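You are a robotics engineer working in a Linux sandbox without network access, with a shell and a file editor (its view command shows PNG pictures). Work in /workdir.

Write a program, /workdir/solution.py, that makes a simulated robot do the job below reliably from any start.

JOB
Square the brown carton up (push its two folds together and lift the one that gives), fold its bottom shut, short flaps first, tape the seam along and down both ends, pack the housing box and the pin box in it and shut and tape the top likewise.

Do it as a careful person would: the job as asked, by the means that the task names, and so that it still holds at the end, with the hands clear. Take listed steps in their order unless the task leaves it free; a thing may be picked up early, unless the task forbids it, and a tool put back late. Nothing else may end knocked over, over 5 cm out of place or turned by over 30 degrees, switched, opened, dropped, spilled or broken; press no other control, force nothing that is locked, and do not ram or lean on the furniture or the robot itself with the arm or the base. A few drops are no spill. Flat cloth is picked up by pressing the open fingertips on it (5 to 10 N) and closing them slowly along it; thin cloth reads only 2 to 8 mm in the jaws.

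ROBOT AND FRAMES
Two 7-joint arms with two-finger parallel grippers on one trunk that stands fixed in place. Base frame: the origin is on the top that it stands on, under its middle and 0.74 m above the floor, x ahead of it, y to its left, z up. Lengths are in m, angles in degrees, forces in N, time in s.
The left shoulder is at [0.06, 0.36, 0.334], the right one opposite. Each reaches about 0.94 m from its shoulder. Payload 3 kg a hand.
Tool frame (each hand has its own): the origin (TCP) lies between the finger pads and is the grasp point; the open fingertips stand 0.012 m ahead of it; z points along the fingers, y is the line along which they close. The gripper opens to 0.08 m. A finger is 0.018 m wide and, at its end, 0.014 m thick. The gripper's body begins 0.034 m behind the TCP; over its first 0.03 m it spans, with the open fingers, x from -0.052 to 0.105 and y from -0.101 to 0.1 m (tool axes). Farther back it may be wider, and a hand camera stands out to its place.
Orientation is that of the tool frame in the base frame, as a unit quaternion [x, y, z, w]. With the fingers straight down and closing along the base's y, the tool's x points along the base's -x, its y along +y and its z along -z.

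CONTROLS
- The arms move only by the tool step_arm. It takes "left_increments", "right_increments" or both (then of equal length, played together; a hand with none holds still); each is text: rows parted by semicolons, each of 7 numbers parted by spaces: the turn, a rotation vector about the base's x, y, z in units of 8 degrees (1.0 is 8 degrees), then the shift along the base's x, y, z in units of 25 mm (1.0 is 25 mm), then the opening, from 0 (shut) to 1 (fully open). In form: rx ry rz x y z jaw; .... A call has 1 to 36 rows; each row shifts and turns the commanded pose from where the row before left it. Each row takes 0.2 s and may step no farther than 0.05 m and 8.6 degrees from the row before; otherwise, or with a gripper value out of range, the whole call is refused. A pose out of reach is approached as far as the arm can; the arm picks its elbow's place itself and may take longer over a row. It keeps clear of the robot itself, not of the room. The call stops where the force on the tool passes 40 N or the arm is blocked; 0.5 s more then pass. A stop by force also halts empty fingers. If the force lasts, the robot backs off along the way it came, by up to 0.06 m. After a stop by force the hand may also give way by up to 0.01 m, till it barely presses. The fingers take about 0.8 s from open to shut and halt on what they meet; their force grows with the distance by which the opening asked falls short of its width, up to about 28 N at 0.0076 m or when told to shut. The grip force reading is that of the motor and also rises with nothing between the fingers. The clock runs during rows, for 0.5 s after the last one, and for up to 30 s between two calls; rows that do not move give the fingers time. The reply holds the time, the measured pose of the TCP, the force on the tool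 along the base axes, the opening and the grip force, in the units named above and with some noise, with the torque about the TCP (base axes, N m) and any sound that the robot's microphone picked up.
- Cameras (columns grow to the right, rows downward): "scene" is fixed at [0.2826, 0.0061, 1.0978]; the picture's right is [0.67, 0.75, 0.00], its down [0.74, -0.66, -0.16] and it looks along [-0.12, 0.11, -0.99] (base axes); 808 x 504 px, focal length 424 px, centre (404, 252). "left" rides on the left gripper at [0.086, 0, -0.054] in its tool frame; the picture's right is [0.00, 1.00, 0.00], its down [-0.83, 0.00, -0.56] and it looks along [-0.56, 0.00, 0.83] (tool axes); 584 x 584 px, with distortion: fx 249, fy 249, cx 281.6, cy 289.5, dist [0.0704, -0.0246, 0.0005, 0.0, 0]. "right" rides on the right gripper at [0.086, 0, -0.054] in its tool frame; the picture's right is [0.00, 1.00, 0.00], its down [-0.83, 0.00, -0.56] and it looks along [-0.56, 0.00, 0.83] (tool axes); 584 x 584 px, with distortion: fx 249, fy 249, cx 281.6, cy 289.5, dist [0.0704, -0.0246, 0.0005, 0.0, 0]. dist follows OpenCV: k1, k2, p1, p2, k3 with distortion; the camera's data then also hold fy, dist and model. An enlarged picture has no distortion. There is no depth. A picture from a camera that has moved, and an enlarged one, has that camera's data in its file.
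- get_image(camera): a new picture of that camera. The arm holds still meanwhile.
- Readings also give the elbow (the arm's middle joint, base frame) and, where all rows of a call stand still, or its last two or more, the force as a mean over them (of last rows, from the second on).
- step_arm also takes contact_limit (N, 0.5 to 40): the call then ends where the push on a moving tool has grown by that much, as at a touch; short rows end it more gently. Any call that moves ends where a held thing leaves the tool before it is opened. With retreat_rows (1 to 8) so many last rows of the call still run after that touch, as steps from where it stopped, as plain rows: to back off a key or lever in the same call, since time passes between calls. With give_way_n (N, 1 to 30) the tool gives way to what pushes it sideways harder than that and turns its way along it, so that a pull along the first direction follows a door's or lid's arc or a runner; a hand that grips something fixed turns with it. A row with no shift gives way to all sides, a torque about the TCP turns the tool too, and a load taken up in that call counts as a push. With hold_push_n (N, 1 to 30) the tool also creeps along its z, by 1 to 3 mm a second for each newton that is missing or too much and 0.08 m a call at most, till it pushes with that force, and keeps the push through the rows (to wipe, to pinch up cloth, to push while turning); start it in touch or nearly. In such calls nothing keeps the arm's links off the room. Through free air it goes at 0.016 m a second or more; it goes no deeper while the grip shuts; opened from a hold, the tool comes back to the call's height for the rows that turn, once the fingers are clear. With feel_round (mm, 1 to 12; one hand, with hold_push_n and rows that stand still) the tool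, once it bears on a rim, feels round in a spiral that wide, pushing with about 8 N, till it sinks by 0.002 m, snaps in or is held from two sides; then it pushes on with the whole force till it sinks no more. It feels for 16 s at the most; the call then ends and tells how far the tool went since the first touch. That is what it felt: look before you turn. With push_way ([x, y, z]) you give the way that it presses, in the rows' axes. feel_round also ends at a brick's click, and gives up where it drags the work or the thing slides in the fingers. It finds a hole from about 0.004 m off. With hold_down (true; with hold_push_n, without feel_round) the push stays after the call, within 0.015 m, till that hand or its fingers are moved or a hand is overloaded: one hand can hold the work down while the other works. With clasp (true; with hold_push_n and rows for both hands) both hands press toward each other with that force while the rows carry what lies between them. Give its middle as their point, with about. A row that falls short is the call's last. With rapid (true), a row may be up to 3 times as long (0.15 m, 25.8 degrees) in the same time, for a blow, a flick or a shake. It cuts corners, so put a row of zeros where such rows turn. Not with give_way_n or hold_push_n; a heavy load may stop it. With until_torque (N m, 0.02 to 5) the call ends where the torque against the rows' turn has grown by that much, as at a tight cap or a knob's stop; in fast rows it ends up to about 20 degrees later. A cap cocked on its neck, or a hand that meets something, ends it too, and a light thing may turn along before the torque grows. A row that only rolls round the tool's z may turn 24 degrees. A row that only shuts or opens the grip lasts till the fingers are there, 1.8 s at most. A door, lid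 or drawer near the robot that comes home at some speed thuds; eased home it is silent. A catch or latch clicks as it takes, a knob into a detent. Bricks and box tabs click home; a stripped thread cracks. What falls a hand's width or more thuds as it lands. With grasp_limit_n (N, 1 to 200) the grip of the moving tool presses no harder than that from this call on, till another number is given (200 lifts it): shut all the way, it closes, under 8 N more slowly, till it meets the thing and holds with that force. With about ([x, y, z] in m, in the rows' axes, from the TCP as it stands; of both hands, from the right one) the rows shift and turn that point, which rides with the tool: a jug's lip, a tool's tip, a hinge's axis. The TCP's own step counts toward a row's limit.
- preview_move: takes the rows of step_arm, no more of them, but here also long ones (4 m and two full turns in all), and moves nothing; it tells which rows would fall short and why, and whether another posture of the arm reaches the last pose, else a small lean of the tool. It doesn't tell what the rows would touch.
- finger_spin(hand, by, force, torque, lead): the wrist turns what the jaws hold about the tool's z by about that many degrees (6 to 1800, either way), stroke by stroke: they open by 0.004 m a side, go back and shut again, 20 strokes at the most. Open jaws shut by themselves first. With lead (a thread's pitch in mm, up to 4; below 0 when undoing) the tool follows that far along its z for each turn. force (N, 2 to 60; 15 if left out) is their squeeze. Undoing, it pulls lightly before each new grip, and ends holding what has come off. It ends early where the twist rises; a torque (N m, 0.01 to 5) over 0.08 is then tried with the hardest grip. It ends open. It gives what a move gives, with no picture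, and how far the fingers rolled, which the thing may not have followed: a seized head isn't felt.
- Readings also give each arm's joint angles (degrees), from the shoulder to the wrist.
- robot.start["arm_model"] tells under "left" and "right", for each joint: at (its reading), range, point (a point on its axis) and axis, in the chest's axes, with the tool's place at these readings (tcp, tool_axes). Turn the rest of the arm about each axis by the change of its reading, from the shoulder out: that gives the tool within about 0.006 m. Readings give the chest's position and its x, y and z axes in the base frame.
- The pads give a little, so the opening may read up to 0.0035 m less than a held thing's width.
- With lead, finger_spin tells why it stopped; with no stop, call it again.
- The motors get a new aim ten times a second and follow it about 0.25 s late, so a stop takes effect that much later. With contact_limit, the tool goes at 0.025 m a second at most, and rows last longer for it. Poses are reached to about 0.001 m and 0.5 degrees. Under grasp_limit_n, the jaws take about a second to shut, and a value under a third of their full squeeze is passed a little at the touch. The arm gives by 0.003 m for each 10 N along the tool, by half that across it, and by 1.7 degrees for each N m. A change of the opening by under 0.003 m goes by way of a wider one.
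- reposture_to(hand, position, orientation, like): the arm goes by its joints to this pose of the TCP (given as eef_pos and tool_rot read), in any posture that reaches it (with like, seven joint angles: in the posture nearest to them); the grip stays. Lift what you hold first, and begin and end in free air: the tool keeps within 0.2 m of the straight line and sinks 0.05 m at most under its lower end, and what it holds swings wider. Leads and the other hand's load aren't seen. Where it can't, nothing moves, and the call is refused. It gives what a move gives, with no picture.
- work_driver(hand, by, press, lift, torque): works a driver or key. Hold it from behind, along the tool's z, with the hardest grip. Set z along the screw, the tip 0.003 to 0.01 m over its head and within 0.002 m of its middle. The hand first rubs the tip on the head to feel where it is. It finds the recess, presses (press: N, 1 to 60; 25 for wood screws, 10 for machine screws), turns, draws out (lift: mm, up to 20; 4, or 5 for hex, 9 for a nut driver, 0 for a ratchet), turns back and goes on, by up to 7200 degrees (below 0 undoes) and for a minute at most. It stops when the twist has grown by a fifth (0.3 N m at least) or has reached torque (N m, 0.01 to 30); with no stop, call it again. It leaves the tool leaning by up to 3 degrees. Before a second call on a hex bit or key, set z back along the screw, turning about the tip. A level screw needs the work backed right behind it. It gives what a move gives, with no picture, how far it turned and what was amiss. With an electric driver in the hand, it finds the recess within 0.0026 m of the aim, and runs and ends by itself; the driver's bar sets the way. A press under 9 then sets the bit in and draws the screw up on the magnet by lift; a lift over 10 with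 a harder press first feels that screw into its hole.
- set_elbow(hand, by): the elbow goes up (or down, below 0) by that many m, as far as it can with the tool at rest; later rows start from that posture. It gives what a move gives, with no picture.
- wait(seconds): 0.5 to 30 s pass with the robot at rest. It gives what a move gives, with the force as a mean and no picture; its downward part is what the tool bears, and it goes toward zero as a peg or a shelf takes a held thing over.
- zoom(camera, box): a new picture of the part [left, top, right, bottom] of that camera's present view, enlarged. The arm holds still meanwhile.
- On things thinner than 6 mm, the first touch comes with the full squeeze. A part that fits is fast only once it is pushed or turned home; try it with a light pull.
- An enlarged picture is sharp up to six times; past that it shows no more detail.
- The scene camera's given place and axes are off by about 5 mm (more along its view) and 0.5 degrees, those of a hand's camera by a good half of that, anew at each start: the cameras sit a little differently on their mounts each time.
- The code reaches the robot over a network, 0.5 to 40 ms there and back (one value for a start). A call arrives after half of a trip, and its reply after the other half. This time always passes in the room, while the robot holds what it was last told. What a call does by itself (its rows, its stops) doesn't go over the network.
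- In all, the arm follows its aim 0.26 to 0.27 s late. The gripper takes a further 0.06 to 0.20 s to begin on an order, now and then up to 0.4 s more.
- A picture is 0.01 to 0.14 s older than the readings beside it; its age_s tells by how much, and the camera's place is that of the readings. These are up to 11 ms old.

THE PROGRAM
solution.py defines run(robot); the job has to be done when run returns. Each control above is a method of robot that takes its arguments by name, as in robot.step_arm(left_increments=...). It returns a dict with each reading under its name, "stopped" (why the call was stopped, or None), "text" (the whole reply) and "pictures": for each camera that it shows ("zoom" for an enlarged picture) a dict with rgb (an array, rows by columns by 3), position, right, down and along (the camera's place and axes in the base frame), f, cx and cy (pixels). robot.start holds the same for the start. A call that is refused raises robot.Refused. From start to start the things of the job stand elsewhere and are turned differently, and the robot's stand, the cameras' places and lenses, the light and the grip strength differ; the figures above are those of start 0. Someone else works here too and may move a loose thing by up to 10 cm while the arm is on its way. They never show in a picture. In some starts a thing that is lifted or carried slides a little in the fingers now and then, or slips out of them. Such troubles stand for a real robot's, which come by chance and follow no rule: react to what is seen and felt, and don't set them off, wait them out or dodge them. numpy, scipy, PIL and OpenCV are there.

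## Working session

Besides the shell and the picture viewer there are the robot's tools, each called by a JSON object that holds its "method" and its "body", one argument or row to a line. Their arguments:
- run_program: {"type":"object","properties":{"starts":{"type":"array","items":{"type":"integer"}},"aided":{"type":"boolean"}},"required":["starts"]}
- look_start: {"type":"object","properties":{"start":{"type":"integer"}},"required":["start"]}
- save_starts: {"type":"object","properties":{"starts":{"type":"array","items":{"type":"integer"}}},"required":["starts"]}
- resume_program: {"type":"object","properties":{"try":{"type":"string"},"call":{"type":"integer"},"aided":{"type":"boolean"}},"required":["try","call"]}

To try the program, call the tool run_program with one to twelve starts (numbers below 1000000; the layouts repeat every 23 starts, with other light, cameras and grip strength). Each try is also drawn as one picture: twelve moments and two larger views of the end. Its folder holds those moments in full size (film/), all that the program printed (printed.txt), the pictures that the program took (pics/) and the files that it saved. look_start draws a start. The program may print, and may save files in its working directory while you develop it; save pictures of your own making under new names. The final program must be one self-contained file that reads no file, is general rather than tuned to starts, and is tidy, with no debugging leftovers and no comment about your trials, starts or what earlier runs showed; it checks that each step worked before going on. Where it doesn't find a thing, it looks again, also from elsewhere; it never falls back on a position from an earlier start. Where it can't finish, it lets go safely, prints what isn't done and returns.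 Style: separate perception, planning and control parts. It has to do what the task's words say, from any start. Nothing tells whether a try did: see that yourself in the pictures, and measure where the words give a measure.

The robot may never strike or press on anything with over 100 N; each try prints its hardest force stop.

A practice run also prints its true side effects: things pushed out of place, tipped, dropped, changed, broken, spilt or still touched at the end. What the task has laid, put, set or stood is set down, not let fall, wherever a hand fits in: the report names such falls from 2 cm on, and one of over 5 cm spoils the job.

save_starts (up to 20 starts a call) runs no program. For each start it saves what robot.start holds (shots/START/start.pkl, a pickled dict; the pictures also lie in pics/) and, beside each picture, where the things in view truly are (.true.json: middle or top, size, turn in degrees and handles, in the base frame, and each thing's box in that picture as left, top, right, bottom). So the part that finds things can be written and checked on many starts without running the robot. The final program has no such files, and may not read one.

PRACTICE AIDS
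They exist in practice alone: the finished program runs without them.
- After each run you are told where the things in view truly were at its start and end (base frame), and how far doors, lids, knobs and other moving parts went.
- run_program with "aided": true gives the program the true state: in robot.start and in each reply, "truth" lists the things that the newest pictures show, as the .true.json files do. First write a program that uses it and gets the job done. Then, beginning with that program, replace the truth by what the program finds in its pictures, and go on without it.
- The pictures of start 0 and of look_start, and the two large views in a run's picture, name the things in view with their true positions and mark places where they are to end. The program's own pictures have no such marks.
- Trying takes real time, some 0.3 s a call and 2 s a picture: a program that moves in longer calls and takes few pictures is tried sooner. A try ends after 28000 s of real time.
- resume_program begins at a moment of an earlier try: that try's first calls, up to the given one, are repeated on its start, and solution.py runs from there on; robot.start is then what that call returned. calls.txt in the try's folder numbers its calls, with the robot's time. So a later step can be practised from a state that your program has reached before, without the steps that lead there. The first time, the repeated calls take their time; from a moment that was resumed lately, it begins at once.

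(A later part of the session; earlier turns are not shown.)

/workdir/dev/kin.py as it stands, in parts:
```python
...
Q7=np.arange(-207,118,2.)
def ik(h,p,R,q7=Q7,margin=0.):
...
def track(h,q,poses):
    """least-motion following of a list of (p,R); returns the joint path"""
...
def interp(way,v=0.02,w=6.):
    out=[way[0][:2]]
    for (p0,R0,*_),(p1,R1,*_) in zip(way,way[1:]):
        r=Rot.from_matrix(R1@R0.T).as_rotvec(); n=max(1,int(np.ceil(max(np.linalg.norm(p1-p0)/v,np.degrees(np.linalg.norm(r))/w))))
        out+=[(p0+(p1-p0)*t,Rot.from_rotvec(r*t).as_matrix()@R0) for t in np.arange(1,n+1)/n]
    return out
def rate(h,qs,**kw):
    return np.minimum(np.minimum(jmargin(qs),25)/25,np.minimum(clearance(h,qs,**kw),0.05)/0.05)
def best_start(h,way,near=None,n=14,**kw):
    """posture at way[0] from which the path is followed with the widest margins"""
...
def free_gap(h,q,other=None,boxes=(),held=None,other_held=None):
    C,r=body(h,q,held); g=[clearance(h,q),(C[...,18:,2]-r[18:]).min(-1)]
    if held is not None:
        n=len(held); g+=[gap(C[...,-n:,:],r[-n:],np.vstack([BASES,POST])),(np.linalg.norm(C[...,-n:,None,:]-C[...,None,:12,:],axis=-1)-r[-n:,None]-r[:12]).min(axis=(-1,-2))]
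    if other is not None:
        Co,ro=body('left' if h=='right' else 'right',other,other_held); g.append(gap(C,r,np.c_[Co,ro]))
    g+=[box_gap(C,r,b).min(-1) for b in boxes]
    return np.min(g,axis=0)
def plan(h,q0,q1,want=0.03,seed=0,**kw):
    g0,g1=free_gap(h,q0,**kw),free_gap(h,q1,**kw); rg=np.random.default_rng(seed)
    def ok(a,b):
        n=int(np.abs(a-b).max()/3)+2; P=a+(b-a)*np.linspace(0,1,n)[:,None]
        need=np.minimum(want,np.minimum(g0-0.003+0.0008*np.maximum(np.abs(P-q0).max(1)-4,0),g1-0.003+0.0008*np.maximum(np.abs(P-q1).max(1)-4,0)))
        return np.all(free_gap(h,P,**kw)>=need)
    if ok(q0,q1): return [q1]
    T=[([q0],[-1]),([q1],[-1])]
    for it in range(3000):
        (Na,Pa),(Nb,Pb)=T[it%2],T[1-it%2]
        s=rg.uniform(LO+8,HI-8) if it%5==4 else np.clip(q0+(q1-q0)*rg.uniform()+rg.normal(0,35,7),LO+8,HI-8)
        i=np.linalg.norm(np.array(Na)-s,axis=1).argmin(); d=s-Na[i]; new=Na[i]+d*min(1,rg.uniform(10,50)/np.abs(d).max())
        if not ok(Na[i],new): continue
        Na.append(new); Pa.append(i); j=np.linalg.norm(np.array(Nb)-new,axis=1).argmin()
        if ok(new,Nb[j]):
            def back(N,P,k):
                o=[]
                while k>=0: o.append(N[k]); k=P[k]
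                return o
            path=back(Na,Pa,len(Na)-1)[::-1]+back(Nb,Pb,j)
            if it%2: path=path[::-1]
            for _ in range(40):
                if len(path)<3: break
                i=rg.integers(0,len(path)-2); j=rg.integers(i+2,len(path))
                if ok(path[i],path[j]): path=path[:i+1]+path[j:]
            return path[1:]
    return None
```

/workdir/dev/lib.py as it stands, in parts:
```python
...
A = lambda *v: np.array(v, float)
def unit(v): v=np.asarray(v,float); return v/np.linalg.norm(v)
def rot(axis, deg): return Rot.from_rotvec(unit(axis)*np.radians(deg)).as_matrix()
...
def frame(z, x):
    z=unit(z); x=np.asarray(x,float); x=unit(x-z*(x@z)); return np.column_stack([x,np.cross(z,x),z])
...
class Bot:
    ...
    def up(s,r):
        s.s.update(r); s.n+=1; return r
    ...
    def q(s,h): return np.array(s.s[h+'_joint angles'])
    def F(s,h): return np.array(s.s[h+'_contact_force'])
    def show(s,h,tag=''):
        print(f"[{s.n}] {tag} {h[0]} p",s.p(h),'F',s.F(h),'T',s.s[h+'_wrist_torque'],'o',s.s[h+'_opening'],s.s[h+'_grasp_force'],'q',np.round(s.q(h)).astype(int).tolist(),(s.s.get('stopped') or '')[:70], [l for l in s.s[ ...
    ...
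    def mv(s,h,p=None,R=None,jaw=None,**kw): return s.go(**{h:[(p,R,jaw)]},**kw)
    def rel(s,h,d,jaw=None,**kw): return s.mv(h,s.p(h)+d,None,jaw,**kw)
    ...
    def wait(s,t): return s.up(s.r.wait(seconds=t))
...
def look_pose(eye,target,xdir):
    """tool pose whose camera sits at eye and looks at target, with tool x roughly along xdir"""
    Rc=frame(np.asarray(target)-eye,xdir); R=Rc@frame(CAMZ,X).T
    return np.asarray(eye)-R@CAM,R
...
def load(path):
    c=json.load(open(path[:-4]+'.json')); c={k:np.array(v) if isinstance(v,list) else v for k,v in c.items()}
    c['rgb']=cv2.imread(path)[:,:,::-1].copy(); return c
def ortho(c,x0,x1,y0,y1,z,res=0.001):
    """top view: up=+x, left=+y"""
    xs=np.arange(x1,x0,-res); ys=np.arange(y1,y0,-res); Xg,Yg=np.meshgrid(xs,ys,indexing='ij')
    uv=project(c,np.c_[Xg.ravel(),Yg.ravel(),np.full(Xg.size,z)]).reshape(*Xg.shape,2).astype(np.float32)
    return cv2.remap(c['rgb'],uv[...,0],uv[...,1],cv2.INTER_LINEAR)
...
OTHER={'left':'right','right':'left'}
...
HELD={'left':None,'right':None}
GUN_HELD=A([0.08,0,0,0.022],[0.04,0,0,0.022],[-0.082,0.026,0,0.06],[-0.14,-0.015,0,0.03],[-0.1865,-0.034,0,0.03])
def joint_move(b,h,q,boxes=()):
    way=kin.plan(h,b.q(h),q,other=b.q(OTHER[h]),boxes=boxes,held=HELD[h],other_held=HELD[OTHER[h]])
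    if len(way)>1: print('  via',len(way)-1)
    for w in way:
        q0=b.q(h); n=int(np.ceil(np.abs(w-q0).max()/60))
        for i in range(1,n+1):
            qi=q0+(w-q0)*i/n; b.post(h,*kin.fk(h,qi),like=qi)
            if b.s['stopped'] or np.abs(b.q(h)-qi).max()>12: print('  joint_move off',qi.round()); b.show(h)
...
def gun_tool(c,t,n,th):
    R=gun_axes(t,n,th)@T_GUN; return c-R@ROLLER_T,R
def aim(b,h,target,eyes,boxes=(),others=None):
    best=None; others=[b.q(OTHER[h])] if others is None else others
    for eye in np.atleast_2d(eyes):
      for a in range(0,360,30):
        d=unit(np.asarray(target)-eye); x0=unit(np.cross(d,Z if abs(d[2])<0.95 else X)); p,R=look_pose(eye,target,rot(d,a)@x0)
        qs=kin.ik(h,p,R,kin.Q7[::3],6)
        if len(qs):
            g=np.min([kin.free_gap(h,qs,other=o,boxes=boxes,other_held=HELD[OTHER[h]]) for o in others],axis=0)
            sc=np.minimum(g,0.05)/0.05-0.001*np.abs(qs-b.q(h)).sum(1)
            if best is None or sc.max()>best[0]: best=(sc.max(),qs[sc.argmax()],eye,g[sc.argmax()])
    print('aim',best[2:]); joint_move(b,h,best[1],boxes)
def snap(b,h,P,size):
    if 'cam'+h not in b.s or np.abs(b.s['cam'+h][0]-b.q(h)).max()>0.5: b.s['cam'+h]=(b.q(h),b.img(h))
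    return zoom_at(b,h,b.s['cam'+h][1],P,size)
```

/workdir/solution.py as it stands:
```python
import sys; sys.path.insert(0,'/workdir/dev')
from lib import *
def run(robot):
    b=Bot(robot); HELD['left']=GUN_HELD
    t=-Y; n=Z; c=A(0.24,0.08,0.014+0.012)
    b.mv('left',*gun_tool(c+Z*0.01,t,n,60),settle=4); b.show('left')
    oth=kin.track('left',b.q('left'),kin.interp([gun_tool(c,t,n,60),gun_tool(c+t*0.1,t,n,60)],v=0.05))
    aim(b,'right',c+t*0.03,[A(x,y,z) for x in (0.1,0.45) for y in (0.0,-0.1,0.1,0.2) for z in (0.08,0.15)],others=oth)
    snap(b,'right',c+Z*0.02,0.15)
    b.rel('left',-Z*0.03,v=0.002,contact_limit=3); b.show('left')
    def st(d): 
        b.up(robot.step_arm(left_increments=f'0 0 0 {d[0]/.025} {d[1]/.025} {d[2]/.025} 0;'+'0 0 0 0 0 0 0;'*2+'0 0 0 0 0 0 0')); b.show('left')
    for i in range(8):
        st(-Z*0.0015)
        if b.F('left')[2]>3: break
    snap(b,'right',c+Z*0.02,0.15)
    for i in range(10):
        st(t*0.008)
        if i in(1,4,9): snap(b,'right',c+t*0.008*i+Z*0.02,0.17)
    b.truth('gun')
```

```bash
cd /workdir; python3 - <<'E'
s=open('dev/lib.py').read()
i=s.index('def aim('); j=s.index('def snap(')
s=s[:i]+'''def aim(b,h,target,eyes,boxes=(),others=None):
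    cand=[]; others=[b.q(OTHER[h])] if others is None else others
    for eye in np.atleast_2d(eyes):
      for a in range(0,360,30):
        d=unit(np.asarray(target)-eye); x0=unit(np.cross(d,Z if abs(d[2])<0.95 else X)); p,R=look_pose(eye,target,rot(d,a)@x0)
        qs=kin.ik(h,p,R,kin.Q7[::3],6)
        if len(qs):
            g=np.min([kin.free_gap(h,qs,other=o,boxes=boxes,other_held=HELD[OTHER[h]]) for o in others],axis=0)
            sc=np.minimum(g,0.04)/0.04-0.002*np.abs(qs-b.q(h)).sum(1)
            if g[sc.argmax()]>0.005: cand.append((sc.max(),qs[sc.argmax()],eye,g[sc.argmax()]))
    for c in sorted(cand,key=lambda c:-c[0])[:6]:
        if kin.plan(h,b.q(h),c[1],other=b.q(OTHER[h]),boxes=boxes,held=HELD[h],other_held=HELD[OTHER[h]]) is not None:
            print('aim',c[2],round(c[3],3),c[1].round()); joint_move(b,h,c[1],boxes); return
    print('aim failed')
'''+s[j:]
open('dev/lib.py','w').write(s)
s=open('dev/kin.py').read()
s=s.replace("range(3000)","range(800)")
open('dev/kin.py','w').write(s)
s=open('solution.py').read()
s=s.replace("for x in (0.1,0.45) for y in (0.0,-0.1,0.1,0.2) for z in (0.08,0.15)","for x in (0.1,0.15,0.4) for y in (0.0,-0.1,-0.15) for z in (0.06,0.1,0.15)")
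open('solution.py','w').write(s)
E
```

```text
(no output)
```

{"method": "resume_program", "body": {
  "try": "014_start0",
  "call": 38
}}

```text
start 0: the program ran to its end; ended at 112 s after 22 calls; force stops 0; side effects: dp gun is still touched; picture: runs/018_start0/film.png
truly, at the start (base frame, m): housing box middle [0.196, -0.172, 0.015], turned -57.0 degrees; brown carton inside top [0.16, 0.165, 0.089], turned 90.0 degrees; pin box middle [0.043, -0.122, 0.02], turned -80.0 degrees; brown carton back bottom flap middle [0.209, 0.335, 0.012], turned to 0.0 degrees (shut 90.0, open 0.0)
truly, at the end (base frame, m): brown carton middle [0.234, -0.046, 0.002], turned 65.0 degrees; housing box middle [0.15, 0.78, 0.015], turned 0.0 degrees; brown carton inside top [0.274, -0.064, 0.089], turned 65.0 degrees; pin box middle [0.041, -0.141, 0.02], turned -92.0 degrees; red tape gun middle [0.241, -0.025, 0.172], turned 84.0 degrees; brown carton front bottom flap middle [0.319, -0.085, 0.002], turned to -0.0 degrees (shut 90.0, open 0.0); brown carton left bottom flap middle [0.301, -0.115, 0.008], turned to 0.3 degrees (shut 90.0, open 0.0); brown carton back bottom flap middle [0.39, 0.07, 0.012], turned to 0.0 degrees (shut 90.0, open 0.0); brown carton left wall middle [0.219, -0.078, 0.009], turned to 2.0 degrees (shut 90.0, open 0.0); brown carton back wall middle [0.304, 0.109, 0.012], turned to 178.0 degrees (shut 90.0, open 0.0); brown carton left top flap middle [0.137, -0.04, 0.009], turned to 0.1 degrees (shut 90.0, open 0.0); brown carton front top flap middle [0.148, -0.007, 0.002], turned to 0.1 degrees (shut 90.0, open 0.0); brown carton back top flap middle [0.219, 0.148, 0.012], turned to 0.0 degrees (shut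 90.0, open 0.0)
truly, parts that move: brown carton back bottom flap turns from 90 (shut) to 0 (open) degrees: 0 at the start, 0 to 0 on the way, 0 at the end; brown carton left wall turns from 90 (shut) to 0 (open) degrees: 2 at the start, 2 to 2 on the way, 2 at the end; brown carton back wall turns from 90 (shut) to 0 (open) degrees: 178 at the start, 178 to 178 on the way, 178 at the end; brown carton front top flap turns from 90 (shut) to 0 (open) degrees: 0 at the start, 0 to 0.1 on the way, 0.1 at the end; brown carton left top flap turns from 90 (shut) to 0 (open) degrees: 0.1 at the start, 0.1 to 0.1 on the way, 0.1 at the end; brown carton back top flap turns from 90 (shut) to 0 (open) degrees: 0 at the start, 0 to 0 on the way, 0 at the end; brown carton front bottom flap turns from 90 (shut) to 0 (open) degrees: 0 at the start, 0 to 0 on the way, -0 at the end; brown carton left bottom flap turns from 90 (shut) to 0 (open) degrees: 0.3 at the start, 0.3 to 0.3 on the way, 0.3 at the end
[1]  l p [0.2401 0.0145 0.2154] F [-0.8  0.  -4.9] T [-0.26, 0.0, 0.01] o 0.022 28.2 q [36, 28, 3, 120, 44, 114, 53]  
aim [ 0.4  -0.15  0.15] 0.008 [-18.  56.  34. 116.  35.  89.   3.]
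[6]  l p [0.2396 0.0154 0.2051] F [-0.2  0.2 -3.5] T [-0.24, -0.01, 0.0] o 0.022 28.3 q [38, 29, 1, 119, 43, 114, 52] stopped in row 7 (left hand): the force on the tool changed by as much 
[7]  l p [0.2393 0.0154 0.2045] F [ 0.2 -1.7  1.9] T [-0.02, 0.03, -0.01] o 0.022 28.3 q [38, 29, 1, 119, 43, 114, 52]  
[8]  l p [0.2394 0.0149 0.204 ] F [ 0.5 -1.4  5.8] T [0.24, 0.0, -0.02] o 0.022 27.8 q [38, 29, 1, 119, 43, 114, 52]  
[10]  l p [0.2394 0.0074 0.2033] F [-0.4  0.6  3. ] T [0.41, 0.05, 0.01] o 0.022 27.8 q [39, 30, 1, 118, 44, 114, 53]  
[11]  l p [ 0.239  -0.0002  0.2032] F [0.5 0.5 3.8] T [0.48, -0.04, 0.01] o 0.022 28.2 q [39, 30, 2, 117, 44, 114, 54]  
[13]  l p [ 0.2397 -0.0083  0.2031] F [-0.7  0.4  5.1] T [0.46, 0.05, 0.01] o 0.022 28.4 q [39, 31, 2, 116, 45, 114, 55]  
[14]  l p [ 0.2393 -0.0162  0.203 ] F [0.1 0.4 5.1] T [0.52, -0.03, -0.01] o 0.022 27.7 q [39, 32, 2, 115, 46, 114, 55]  
[15]  l p [ 0.2394 -0.024   0.2029] F [0.6 1.2 4.6] T [0.54, 0.0, 0.01] o 0.022 27.8 q [40, 32, 3, 114, 46, 114, 56]  
[17]  l p [ 0.2392 -0.0316  0.2034] F [-0.1  0.7  1.9] T [0.34, 0.04, 0.01] o 0.022 27.9 q [40, 33, 3, 113, 47, 114, 56]  
[18]  l p [ 0.2389 -0.0398  0.2029] F [0.5 0.9 3.8] T [0.51, 0.0, -0.05] o 0.022 27.8 q [40, 34, 3, 112, 48, 114, 58]  
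[19]  l p [ 0.2385 -0.048   0.2029] F [0.  0.2 4.8] T [0.53, 0.0, -0.03] o 0.022 27.9 q [40, 34, 4, 111, 48, 113, 58]  
[20]  l p [ 0.2393 -0.0567  0.2033] F [0.8 0.3 4.8] T [0.52, -0.01, -0.05] o 0.022 27.4 q [41, 35, 4, 109, 49, 113, 59]  
[21]  l p [ 0.2397 -0.0644  0.2028] F [0.5 0.3 5.4] T [0.48, -0.01, -0.02] o 0.022 28.1 q [41, 36, 4, 108, 49, 113, 60]
```

```bash
cd /workdir; python3 dev/sheet.py . -c 3 -h 440
```

```text
/workdir/runs/018_start0 6
```

View /workdir/view/a.png

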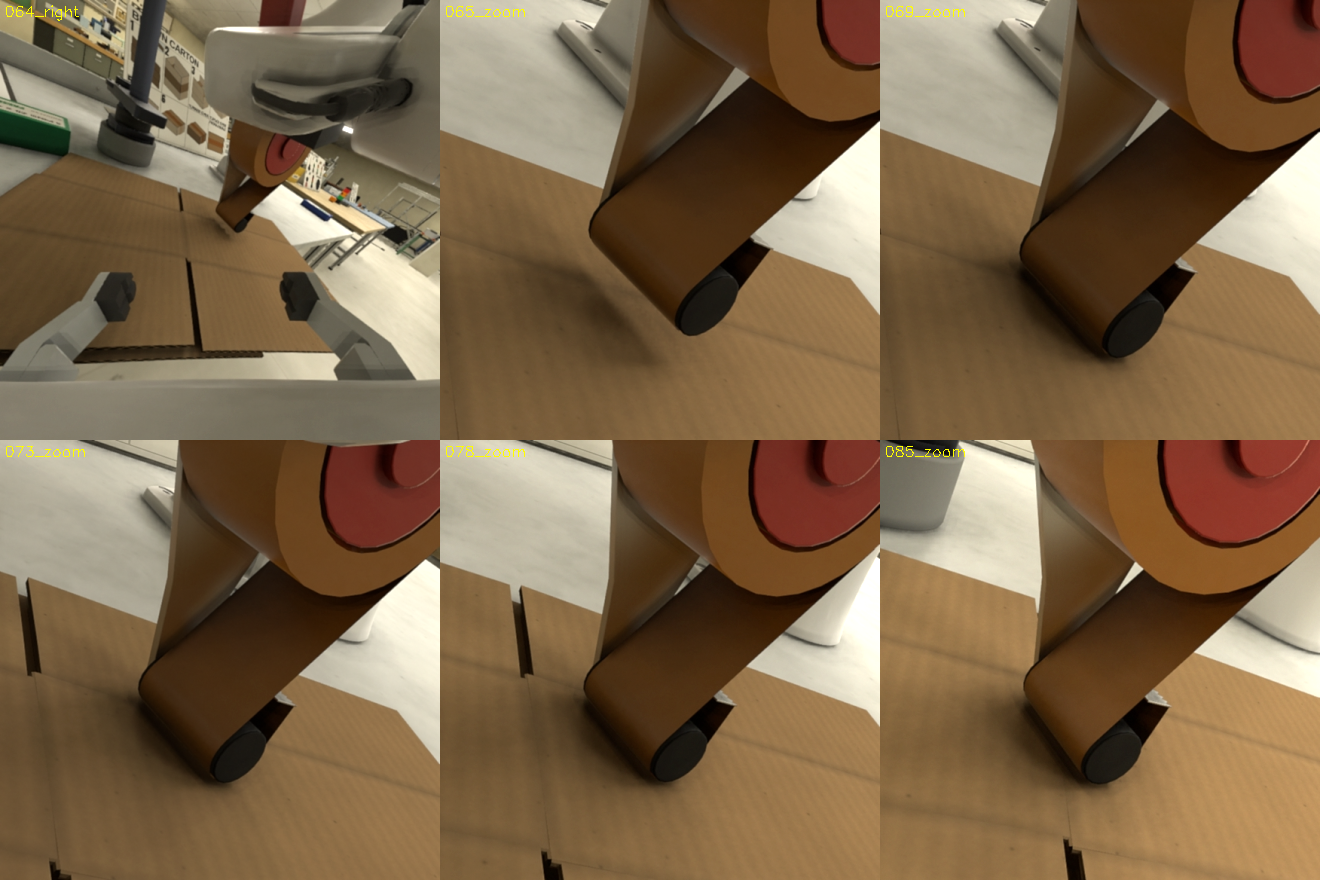

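```bash
cd /workdir; tail -22 runs/018_start0/calls.txt | head -8; cat > solution.py <<'E'
import sys; sys.path.insert(0,'/workdir/dev')
from lib import *
def run(robot):
    b=Bot(robot); HELD['left']=GUN_HELD
    t=-Y; n=Z; c=A(0.24,0.08,0.014+0.012)
    def st(d,k=1): 
        b.up(robot.step_arm(left_increments=f'0 0 0 {d[0]/.025} {d[1]/.025} {d[2]/.025} 0;'*k+'0 0 0 0 0 0 0;'*2+'0 0 0 0 0 0 0')); b.show('left')
    for th,f,d in ((85,16,0.01),(85,10,-0.01),(125,3,0.005)):
        b.mv('left',*gun_tool(c+Z*0.012,t,n,th),settle=4); b.show('left')
        b.rel('left',-Z*0.03,v=0.002,contact_limit=3); b.show('left')
        for i in range(8):
            st(-Z*0.0015)
            if b.F('left')[2]>f: break
        b.wait(2)
        st(t*d,4)
        snap(b,'right',c+t*d*2+Z*0.02,0.17)
        st(Z*0.005,5)
        snap(b,'right',c+t*d*2+Z*0.02,0.17)
E
```

```text
39 88.4 s step_arm
40 92.5 s reposture_to
41 94.3 s reposture_to
42 94.3 s get_image
43 94.4 s zoom
44 96.3 s step_arm
45 97.6 s step_arm
46 99.0 s step_arm
```

{"method": "resume_program", "body": {
  "try": "018_start0",
  "call": 43
}}

```text
start 0: the program ran to its end; ended at 139 s after 31 calls; force stops 0; side effects: dp gun is still touched; picture: runs/019_start0/film.png
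truly, at the start (base frame, m): housing box middle [0.196, -0.172, 0.015], turned -57.0 degrees; brown carton inside top [0.16, 0.165, 0.089], turned 90.0 degrees; pin box middle [0.043, -0.122, 0.02], turned -80.0 degrees; brown carton back bottom flap middle [0.209, 0.335, 0.012], turned to 0.0 degrees (shut 90.0, open 0.0)
truly, at the end (base frame, m): brown carton middle [0.234, -0.046, 0.002], turned 65.0 degrees; housing box middle [0.15, 0.78, 0.015], turned 0.0 degrees; brown carton inside top [0.274, -0.064, 0.089], turned 65.0 degrees; pin box middle [0.041, -0.141, 0.02], turned -92.0 degrees; red tape gun middle [0.241, 0.181, 0.131], turned -85.0 degrees; brown carton front bottom flap middle [0.319, -0.085, 0.002], turned to -0.0 degrees (shut 90.0, open 0.0); brown carton left bottom flap middle [0.301, -0.115, 0.008], turned to 0.3 degrees (shut 90.0, open 0.0); brown carton back bottom flap middle [0.39, 0.07, 0.012], turned to 0.0 degrees (shut 90.0, open 0.0); brown carton left wall middle [0.219, -0.078, 0.009], turned to 2.0 degrees (shut 90.0, open 0.0); brown carton back top flap middle [0.219, 0.148, 0.011], turned to 0.3 degrees (shut 90.0, open 0.0); brown carton back wall middle [0.305, 0.109, 0.012], turned to 178.0 degrees (shut 90.0, open 0.0); brown carton front top flap middle [0.148, -0.007, 0.002], turned to 0.2 degrees (shut 90.0, open 0.0); brown carton left top flap middle [0.137, -0.04, 0.009], turned to 0.1 degrees (shut 90.0, open 0.0)
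truly, parts that move: brown carton back bottom flap turns from 90 (shut) to 0 (open) degrees: 0 at the start, 0 to 0 on the way, 0 at the end; brown carton left wall turns from 90 (shut) to 0 (open) degrees: 2 at the start, 2 to 2 on the way, 2 at the end; brown carton back wall turns from 90 (shut) to 0 (open) degrees: 178 at the start, 178 to 178 on the way, 178 at the end; brown carton front top flap turns from 90 (shut) to 0 (open) degrees: 0 at the start, 0 to 0.2 on the way, 0.2 at the end; brown carton left top flap turns from 90 (shut) to 0 (open) degrees: 0.1 at the start, 0.1 to 0.1 on the way, 0.1 at the end; brown carton back top flap turns from 90 (shut) to 0 (open) degrees: 0 at the start, 0 to 0.3 on the way, 0.3 at the end; brown carton front bottom flap turns from 90 (shut) to 0 (open) degrees: 0 at the start, 0 to 0 on the way, -0 at the end; brown carton left bottom flap turns from 90 (shut) to 0 (open) degrees: 0.3 at the start, 0.3 to 0.3 on the way, 0.3 at the end
hand): the force on the tool changed by as much 
[3]  l p [0.2395 0.0993 0.2157] F [0.2 0.6 3.4] T [-0.09, 0.02, 0.02] o 0.0217 28.5 q [31, 22, 0, 129, 35, 115, 21]  
[4]  l p [0.2396 0.0994 0.2156] F [0.  0.8 7.1] T [-0.12, 0.03, 0.01] o 0.0217 28.3 q [31, 22, 0, 129, 35, 115, 21]  
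[5]  l p [0.2397 0.0994 0.2155] F [-0.5  1.4 14.6] T [-0.08, 0.0, 0.03] o 0.0217 27.5 q [31, 22, 0, 129, 35, 115, 21]  
[6]  l p [0.2391 0.0985 0.2154] F [ 0.1  2.4 19.5] T [0.0, 0.01, -0.05] o 0.0217 28.2 q [31, 22, 0, 129, 35, 115, 21]  
[8]  l p [0.2395 0.0581 0.2153] F [-0.8  2.9 22.7] T [0.03, 0.27, -0.05] o 0.0217 27.8 q [33, 25, 3, 125, 39, 115, 24]  
[11]  l p [0.239  0.0589 0.2348] F [ 0.8  0.4 -4. ] T [-0.13, 0.02, -0.04] o 0.0217 28.3 q [32, 22, 3, 125, 40, 116, 26]  
[13]  l p [0.2413 0.0979 0.2264] F [-0.2 -0.7 -3.9] T [-0.15, 0.05, -0.03] o 0.0217 28.0 q [30, 21, 1, 129, 35, 116, 22]  
[14]  l p [0.2399 0.0972 0.2158] F [-0.2 -0.2 -4.6] T [-0.1, -0.01, 0.04] o 0.0217 27.6 q [30, 22, 1, 129, 35, 114, 21] stopped in row 8 (left hand): the force on the tool changed by as much 
[15]  l p [0.24   0.0972 0.2156] F [0.3 0.8 2.1] T [-0.11, -0.01, 0.01] o 0.0217 28.2 q [30, 22, 1, 129, 35, 114, 21]  
[16]  l p [0.2402 0.0972 0.2154] F [ 0.1  1.  10.1] T [-0.12, 0.01, 0.01] o 0.0217 27.5 q [30, 22, 1, 129, 35, 114, 21]  
[18]  l p [0.2418 0.1371 0.2143] F [-0.3 -0.3  2.9] T [-0.3, 0.04, 0.05] o 0.0217 28.0 q [28, 20, 0, 132, 30, 114, 18]  
[20]  l p [0.2407 0.1375 0.2377] F [ 0.   0.1 -3.8] T [-0.08, 0.0, -0.02] o 0.0217 27.9 q [28, 17, 0, 133, 31, 117, 20]  
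[22]  l p [0.2385 0.2148 0.1712] F [-0.4  0.3 -3.6] T [0.11, 0.02, -0.01] o 0.0217 27.8 q [19, 23, 1, 137, 20, 109, -28]  
[23]  l p [0.2393 0.2145 0.1595] F [-1.3  0.9 -3.4] T [0.05, -0.01, -0.01] o 0.0217 27.8 q [18, 25, 1, 136, 20, 107, -29] stopped in row 8 (left hand): the force on the tool changed by as much 
[24]  l p [0.2394 0.2146 0.1585] F [0.3 1.4 0.6] T [-0.42, 0.04, -0.03] o 0.0217 28.4 q [18, 26, 1, 136, 20, 108, -29]  
[25]  l p [0.2391 0.2147 0.1573] F [-0.6  0.   2.2] T [-0.68, 0.08, -0.09] o 0.0217 28.3 q [18, 26, 1, 136, 20, 107, -30]  
[26]  l p [0.239  0.2147 0.1559] F [-0.7  1.   3.7] T [-0.83, 0.06, 0.0] o 0.0217 27.5 q [18, 26, 1, 136, 20, 107, -30]  
[28]  l p [0.2393 0.1951 0.1554] F [-0.3  0.7  3. ] T [-0.85, 0.05, -0.02] o 0.0222 27.9 q [19, 27, 2, 135, 22, 107, -29]  
[30]  l p [0.2399 0.194  0.1794] F [-0.4 -0.9 -4.8] T [0.09, 0.02, -0.02] o 0.0219 28.2 q [19, 23, 2, 136, 22, 110, -26]
```

```bash
cd /workdir; python3 dev/sheet.py . -n zoom -c 4 -h 330
```

```text
/workdir/runs/019_start0 7
```

View /workdir/view/a.png

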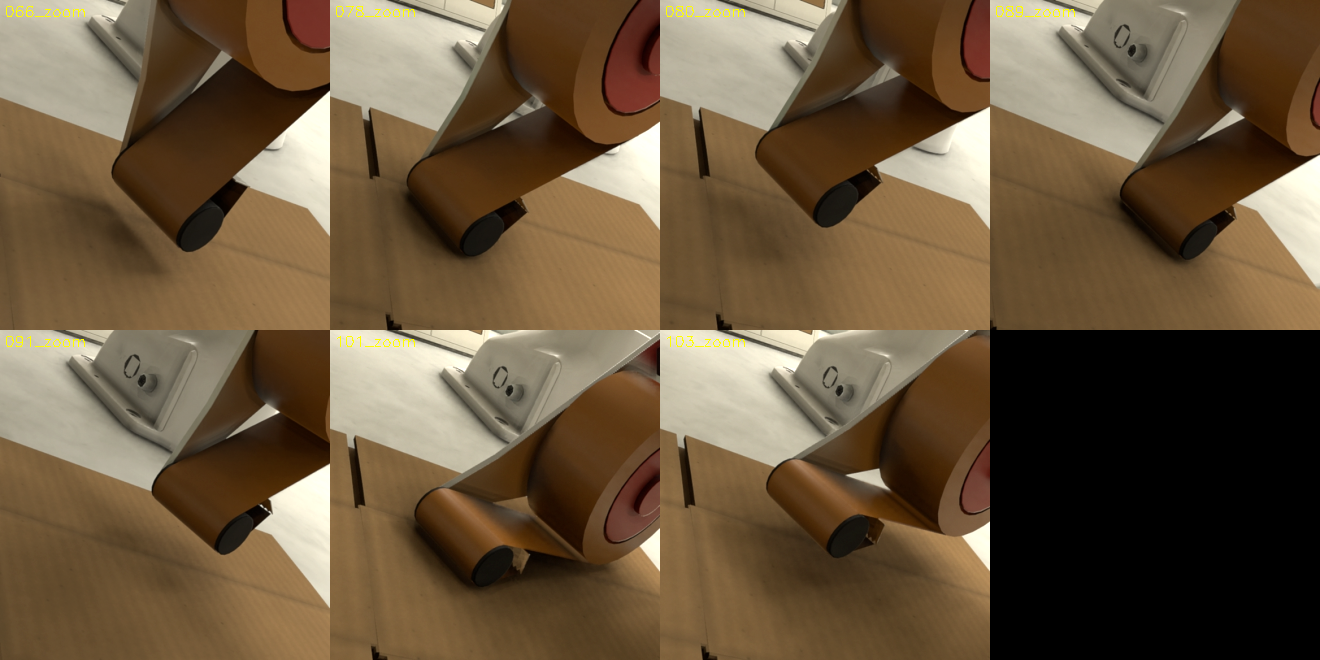

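```bash
cd /workdir
cat > dev/sq.py <<'E'
from lib import *
def sq_pose(B,u,phi,psi,tA,tC,sq=0.0):
    """B: hinge on table (3-vector). returns (pA,RA),(pC,RC)"""
    c=lambda a:np.cos(np.radians(a)); s=lambda a:np.sin(np.radians(a))
    out=0.004+0.004*s(phi)
    Ac=B+0.24*(-u*c(psi)+Z*s(psi))+Z*0.006; Cc=B+0.17*(u*c(phi-psi)+Z*s(phi-psi))+Z*0.006
    d=unit(Cc-Ac); Ac=Ac-d*(out-sq); Cc=Cc+d*(out-sq)
    RA=frame(-Z*c(tA)+u*s(tA),-u); RC=frame(-Z*c(tC)-u*s(tC),u)
    return (Ac+RA@A(0.009,0,-0.004),RA),(Cc+RC@A(0.009,0,-0.004),RC)
def sched(phi):
    e=max(0,phi-36); psi=0.7*e; return psi,0.3*e,max(0,psi-36)
E
cat > dev/t.py <<'E'
import sys; sys.path.insert(0,'/workdir/dev')
from sq import *
for name,u,B0 in (('65',A(0.4226,0.9063,0),A(0.234,-0.046,0)+0.12*A(0.4226,0.9063,0)),('90',Y,A(0.2,0.035,0)),('90b',Y,A(0.24,0.035,0))):
  for slide in (0,0.04,0.08):
    W=[sq_pose(B0+u*slide*f/120,u,f,*sched(f)) for f in range(0,121,10)]
    for i,h in enumerate(('right','left')):
        q,r,path=kin.best_start(h,[w[i] for w in W]); print(name,slide,h,round(r,2),None if q is None else (q.round(),path[-1].round()))
E
python3 dev/t.py
```

```text
65 0 right 0.0 (array([121.,  24., -36., 166., 111.,  15., -89.]), array([ 132.,  -32.,  -52.,  161.,  110.,  -33., -107.]))
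65 0 left 0.47 (array([-67.,  58.,  64., 155., -99.,  51., -31.]), array([-83.,  79.,  88., 162., -74.,  61., -42.]))
65 0.04 right 0.0 (array([136.,  29., -47., 167., 109.,  22., -83.]), array([ 143.,  -29.,  -64.,  153.,  110.,  -33., -110.]))
65 0.04 left 0.44 (array([-67.,  58.,  64., 155., -99.,  51., -31.]), array([-90.,  66.,  90., 163., -63.,  52., -54.]))
65 0.08 right 0.0 (array([  40.,   20.,    1.,  160., -127.,    0.,  103.]), array([ 150.,   14., -103.,  142., -127.,  -25.,  119.]))
65 0.08 left 0.49 (array([-67.,  58.,  64., 155., -99.,  51., -31.]), array([-95.,  81.,  89., 161., -69.,  67., -56.]))
90 0 right 0.04 (array([  22.,   20.,    5.,  162., -138.,    3.,   75.]), array([  19.,  -18.,   14.,  163., -126.,  -32.,   77.]))
90 0 left 0.0 (array([  68.,   20.,   -5.,  162.,  138.,    2., -165.]), array([ -70.,   24.,  127.,  163.,  153.,  -14., -190.]))
90 0.04 right 0.23 (array([  22.,   20.,    5.,  162., -138.,    3.,   75.]), array([  35.,  -13.,    7.,  156., -132.,  -27.,   90.]))
90 0.04 left -9 None
90 0.08 right 0.36 (array([  22.,   20.,    5.,  162., -138.,    3.,   75.]), array([  59.,   -7.,   -9.,  148., -141.,  -24.,  106.]))
90 0.08 left -9 None
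90b 0 right 0.29 (array([  51.,   21.,    3.,  158.,  133.,   -2., -169.]), array([ -67.,   31.,  123.,  153.,  153.,  -26., -192.]))
90b 0 left 0.0 (array([  26.,   21.,   -3.,  158., -133.,   -2.,   65.]), array([ 159.,    7., -138.,  166., -111.,  -28.,   46.]))
90b 0.04 right 0.26 (array([  13.,   20.,    6.,  161., -121.,    2.,   49.]), array([  66.,   -8.,  -26.,  149., -142.,  -26.,   96.]))
90b 0.04 left 0.0 (array([  26.,   21.,   -3.,  158., -133.,   -2.,   65.]), array([ 158.,    8., -147.,  169., -114.,  -30.,   40.]))
90b 0.08 right 0.26 (array([  26.,   21.,   -3.,  158., -133.,   -2.,   65.]), array([  63.,   -3.,  -19.,  144., -140.,  -26.,  100.]))
90b 0.08 left 0.01 (array([  26.,   21.,   -3.,  158., -133.,   -2.,   65.]), array([ 156.,    9., -156.,  171., -121.,  -31.,   35.]))
```

```bash
cd /workdir; cat > dev/t.py <<'E'
import sys; sys.path.insert(0,'/workdir/dev')
from sq import *
def sched(phi):
    e=max(0,phi-36); return 0.84*e,0.15*e,0
for name,u,B0 in (('65',A(0.4226,0.9063,0),A(0.234,-0.046,0)+0.12*A(0.4226,0.9063,0)),('90',Y,A(0.2,0.035,0)),('90b',Y,A(0.24,0.035,0))):
  for slide in (0,0.03):
    W=[sq_pose(B0+u*slide*f/90,u,f,*sched(f)) for f in range(0,91,10)]
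    for i,h in enumerate(('right','left')):
        q,r,path=kin.best_start(h,[w[i] for w in W]); print(name,slide,h,round(r,2),None if q is None else (q.round(),path[-1].round()))
E
python3 dev/t.py; cat runs/010_start0/printed.txt | cut -c1-170 | tail -32
```

```text
65 0 right 0.0 (array([  73.,   21.,    2.,  158.,  133.,   -1., -123.]), array([ -50.,   13.,  118.,  150.,  156.,  -31., -156.]))
65 0 left 0.49 (array([-67.,  58.,  64., 155., -99.,  51., -31.]), array([-78.,  61.,  93., 162., -77.,  63., -34.]))
65 0.03 right 0.0 (array([  73.,   21.,    2.,  158.,  133.,   -1., -123.]), array([ -31.,    8.,   97.,  143.,  164.,  -31., -166.]))
65 0.03 left 0.45 (array([-67.,  58.,  64., 155., -99.,  51., -31.]), array([-85.,  48.,  95., 163., -70.,  52., -42.]))
90 0 right -9 None
90 0 left 0.0 (array([  68.,   20.,   -5.,  162.,  138.,    2., -165.]), array([ -31.,    7.,   89.,  155.,  164.,  -25., -196.]))
90 0.03 right 0.01 (array([  68.,   20.,   -5.,  162.,  138.,    2., -165.]), array([ -57.,   15.,  121.,  151.,  161.,  -31., -190.]))
90 0.03 left -9 None
90b 0 right 0.0 (array([  51.,   21.,    3.,  158.,  133.,   -2., -169.]), array([ -64.,   16.,  117.,  151.,  162.,  -31., -202.]))
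90b 0 left 0.01 (array([  26.,   21.,   -3.,  158., -133.,   -2.,   65.]), array([ 105.,    8.,  -64.,  151., -164.,  -27.,  116.]))
90b 0.03 right 0.0 (array([  51.,   21.,    3.,  158.,  133.,   -2., -169.]), array([ -50.,   13.,  106.,  147.,  164.,  -31., -201.]))
90b 0.03 left 0.0 (array([  26.,   21.,   -3.,  158., -133.,   -2.,   65.]), array([ 119.,    7.,  -84.,  154., -164.,  -26.,  111.]))
0.2908 -0.1364 0.0141 0.0136 F 18.5 2.5 -17.0 2.6
0.29 -0.1371 0.0141 0.0135 F 20.9 1.9 -18.3 2.0
0.2887 -0.1384 0.014 0.0135 F 24.6 3.5 -22.6 6.3
0.2873 -0.1395 0.0141 0.0136 F 28.1 2.4 -24.2 4.2
0.2864 -0.1405 0.014 0.0135 F 30.5 3.4 -25.7 4.6
     C:[0.234, -0.049, 0.002],65.0,0 fBf:0.0 ftf:0.1 kBf:0.0 ktf:0.0 kw:178.0 lBf:0.3 ltf:-0.1 lw:2.0 rBf:-0.0 rw:2.0
0.2856 -0.1413 0.0163 0.0134 F 30.4 0.1 -28.5 6.8
0.2853 -0.1414 0.0198 0.0134 F 32.1 0.9 -28.9 5.8
     C:[0.233, -0.05, 0.002],65.0,0 fBf:0.0 ftf:0.1 kBf:0.0 ktf:0.0 kw:176.1 lBf:0.3 ltf:-0.1 lw:3.9 rBf:-0.0 rw:3.9
0.2849 -0.1417 0.0239 0.0134 F 32.5 0.9 -29.5 6.4
0.2843 -0.1417 0.0265 0.0134 F 28.3 1.5 -30.0 6.5
     C:[0.233, -0.05, 0.002],65.0,0 fBf:0.0 ftf:0.1 kBf:0.0 ktf:0.0 kw:173.9 lBf:0.3 ltf:0.1 lw:6.1 rBf:-0.0 rw:6.1
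0.2838 -0.1418 0.0301 0.0134 F 33.1 2.5 -29.7 5.9
0.2833 -0.142 0.0328 0.0137 F 32.9 2.4 -28.7 5.6
     C:[0.233, -0.05, 0.002],65.0,0 fBf:0.0 ftf:0.1 kBf:0.0 ktf:0.0 kw:171.6 lBf:0.3 ltf:0.2 lw:8.4 rBf:-0.0 rw:8.4
```

```bash
cd /workdir; cat > dev/t.py <<'E'
import sys; sys.path.insert(0,'/workdir/dev')
from lib import *
import glob
ims=[]
for s in (2,3,4,5,9,10,11,12,13,14,15,21):
    c=load(f'/workdir/shots/{s}/pics/000_scene.png'); r=0.003
    im=ortho(c,-0.1,0.7,-0.75,0.45,0.0,r)[:,:,::-1].copy()
    g=np.percentile(im,98); im=np.clip(im*(235/max(g,120)),0,255).astype(np.uint8)
    for x in (0.3,0.4): cv2.line(im,(0,int((0.7-x)/r)),(im.shape[1],int((0.7-x)/r)),(0,255,255),1)
    cv2.line(im,(int(0.45/r),0),(int(0.45/r),999),(0,255,255),1); cv2.putText(im,str(s),(4,16),0,0.6,(0,0,255),2)
    ims.append(im)
cv2.imwrite('/workdir/view/a.png',np.vstack([np.hstack(ims[i:i+3]) for i in range(0,12,3)]))
names=set()
for f in glob.glob('/workdir/shots/*/pics/*.true.json'):
    d=json.load(open(f))
    for t in (d if isinstance(d,list) else d['things']): names.add(t['name'])
print(names)
E
python3 dev/t.py
```

```text
{'brown carton back bottom flap', 'brown carton right top flap', 'pin box', 'brown carton left bottom flap', 'brown carton front top flap', 'housing box', 'brown carton left top flap', 'brown carton inside', 'brown carton back top flap', 'brown carton front bottom flap', 'clipboard', 'red tape gun', 'brown carton left wall', 'leaflet', 'brown carton back wall'}
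```

View /workdir/view/a.png

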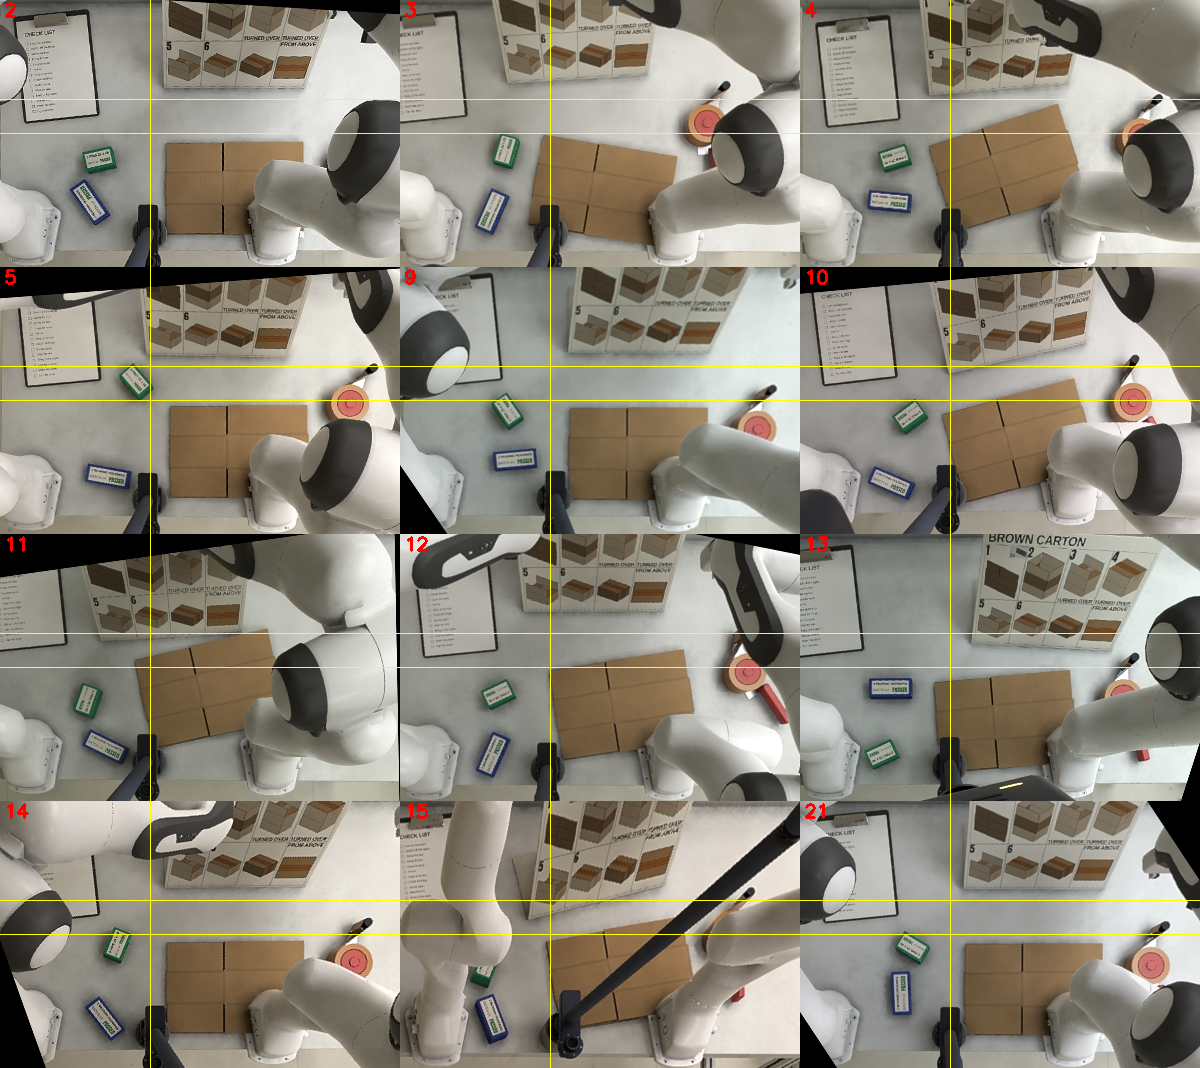

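```bash
cd /workdir; cat >> dev/kin.py <<'E'
def all_starts(h,way,**kw):
    poses=interp(way); qs=ik(h,*poses[0],Q7[::2]); out=[]
    for q in qs[rate(h,qs,**kw)>0]:
        path=track(h,q,poses)
        if path is not None: out.append((rate(h,path,**kw).min(),path))
    return sorted(out,key=lambda o:-o[0])
E
cat > dev/t.py <<'E'
import sys; sys.path.insert(0,'/workdir/dev')
from sq import *
def sched(phi):
    e=max(0,phi-36); psi=0.62*e; return psi,0.38*e,max(0,psi-38)
u0=A(0.4226,0.9063,0); B0=A(0.234,-0.046,0)+0.12*u0
for x in (0.27,):
  for y in (0.035,0.06,0.09):
   for top in (90,120):
    W=[sq_pose(B0,u0,0,0,0,0)]+[sq_pose(A(x,y,0),Y,f,*sched(f)) for f in range(0,top+1,10)]
    for i,h in enumerate(('right','left')):
        o=kin.all_starts(h,[w[i] for w in W]); print(x,y,top,h,len(o),[(round(r,2),p[0].round().astype(int).tolist(),p[-1].round().astype(int).tolist()) for r,p in o[:1]])
E
time python3 dev/t.py
```

```text
0.27 0.035 90 right 22 [(np.float64(0.42), [63, 22, 5, 154, 154, -4, -151], [-66, 32, 106, 160, 136, -21, -191])]
0.27 0.035 90 left 8 [(np.float64(-0.62), [97, -92, -112, 157, -112, 84, -39], [110, -76, -82, 167, -79, 78, 6])]
0.27 0.035 120 right 18 [(np.float64(0.39), [63, 22, 5, 154, 154, -4, -151], [-69, 41, 115, 157, 140, -23, -192])]
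0.27 0.035 120 left 8 [(np.float64(-0.62), [97, -92, -112, 157, -112, 84, -39], [106, -82, -86, 169, -86, 69, 4])]
0.27 0.06 90 right 24 [(np.float64(0.52), [65, 22, 5, 155, 148, -3, -143], [-59, 29, 103, 157, 138, -20, -189])]
0.27 0.06 90 left 22 [(np.float64(0.03), [43, 32, -30, 140, -125, -19, 29], [111, 10, -74, 146, -162, -32, 111])]
0.27 0.06 120 right 24 [(np.float64(0.48), [64, 22, 5, 155, 151, -4, -147], [-65, 35, 112, 153, 148, -20, -197])]
0.27 0.06 120 left 22 [(np.float64(0.01), [43, 32, -30, 140, -125, -19, 29], [112, -5, -77, 148, -163, -26, 110])]
0.27 0.09 90 right 68 [(np.float64(0.59), [66, 22, 5, 156, 145, -3, -139], [-49, 25, 97, 153, 145, -18, -192])]
0.27 0.09 90 left 21 [(np.float64(0.05), [51, 34, -39, 143, -113, -23, 17], [121, 11, -91, 150, -159, -32, 102])]
0.27 0.09 120 right 64 [(np.float64(0.56), [66, 22, 5, 156, 145, -3, -139], [-57, 32, 109, 150, 148, -18, -193])]
0.27 0.09 120 left 21 [(np.float64(0.03), [51, 34, -39, 143, -113, -23, 17], [144, 8, -123, 155, -138, -30, 74])]
real	0m4.475s
user	0m4.633s
sys	0m0.024s
```

```bash
cd /workdir; cat > dev/t.py <<'E'
import sys; sys.path.insert(0,'/workdir/dev')
from sq import *
for x in (0.2,0.23,0.27):
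  for kA,kC in ((0.38,0.38),(0.5,0.5),(0.2,0.2)):
   for top in (130,):
    def sched(phi):
        e=max(0,phi-36); psi=0.62*e; return psi,kA*e,kC*e
    W=[sq_pose(A(x,0.035,0),Y,f,*sched(f)) for f in range(0,top+1,10)]
    for i,h in enumerate(('right','left')):
        o=kin.all_starts(h,[w[i] for w in W]); print(x,kA,h,len(o),[(round(float(r),2),p[0].round().astype(int).tolist(),p[-1].round().astype(int).tolist()) for r,p in o[:1]])
E
time python3 dev/t.py
```

```text
0.2 0.38 right 45 [(0.06, [-17, 23, 34, 168, -119, 14, 45], [-96, 27, 126, 165, -147, -16, 90])]
0.2 0.38 left 10 [(0.0, [56, 21, 1, 159, 154, 0, -187], [-73, 30, 125, 165, 154, -5, -194])]
0.2 0.5 right 47 [(-0.12, [147, -27, -135, 170, -116, 21, 37], [93, -42, -83, 172, -135, -7, 54])]
0.2 0.5 left 10 [(-0.18, [52, 21, 1, 158, 162, -1, -199], [-76, 38, 118, 170, 147, 3, -198])]
0.2 0.2 right 19 [(0.14, [21, 20, 6, 162, -136, 3, 73], [45, -15, 0, 155, -152, -29, 111])]
0.2 0.2 left 20 [(0.01, [61, 20, -1, 160, 145, 1, -175], [-61, 19, 123, 155, 159, -19, -190])]
0.23 0.38 right 44 [(0.4, [32, 22, -4, 156, -147, -3, 85], [-90, 26, 117, 160, -149, -17, 88])]
0.23 0.38 left 26 [(0.01, [20, 20, 2, 160, -129, 1, 61], [112, -30, -84, 160, -159, -8, 94])]
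0.23 0.5 right 63 [(0.3, [12, 20, 7, 162, -124, 3, 53], [-82, 40, 95, 165, -144, -10, 66])]
0.23 0.5 left 26 [(0.0, [-5, 36, 54, 172, 64, -32, -107], [-84, 33, 131, 172, 121, 9, -166])]
0.23 0.2 right 28 [(0.13, [23, 21, 0, 159, -132, 0, 65], [54, -11, -13, 151, -156, -30, 111])]
0.23 0.2 left 28 [(0.01, [20, 20, 2, 160, -129, 1, 61], [163, 8, -130, 158, -126, -28, 74])]
0.27 0.38 right 41 [(0.42, [39, 22, 11, 155, 125, -5, -167], [-69, 41, 115, 155, 145, -21, -195])]
0.27 0.38 left 24 [(0.0, [-12, 39, 56, 164, 76, -33, -127], [-63, 38, 110, 160, 126, -12, -175])]
0.27 0.5 right 20 [(0.51, [34, 24, -10, 151, -146, -7, 81], [-77, 36, 87, 161, -132, -15, 51])]
0.27 0.5 left 24 [(0.01, [69, 29, -47, 167, -71, -22, 5], [111, -48, -109, 163, -127, -3, 32])]
0.27 0.2 right 35 [(0.09, [39, 22, 11, 155, 125, -5, -167], [-60, 24, 112, 145, 159, -31, -202])]
0.27 0.2 left 65 [(0.27, [30, 23, -11, 155, -127, -5, 57], [91, 0, -59, 149, -140, -26, 86])]
real	0m5.856s
user	0m5.995s
sys	0m0.048s
```

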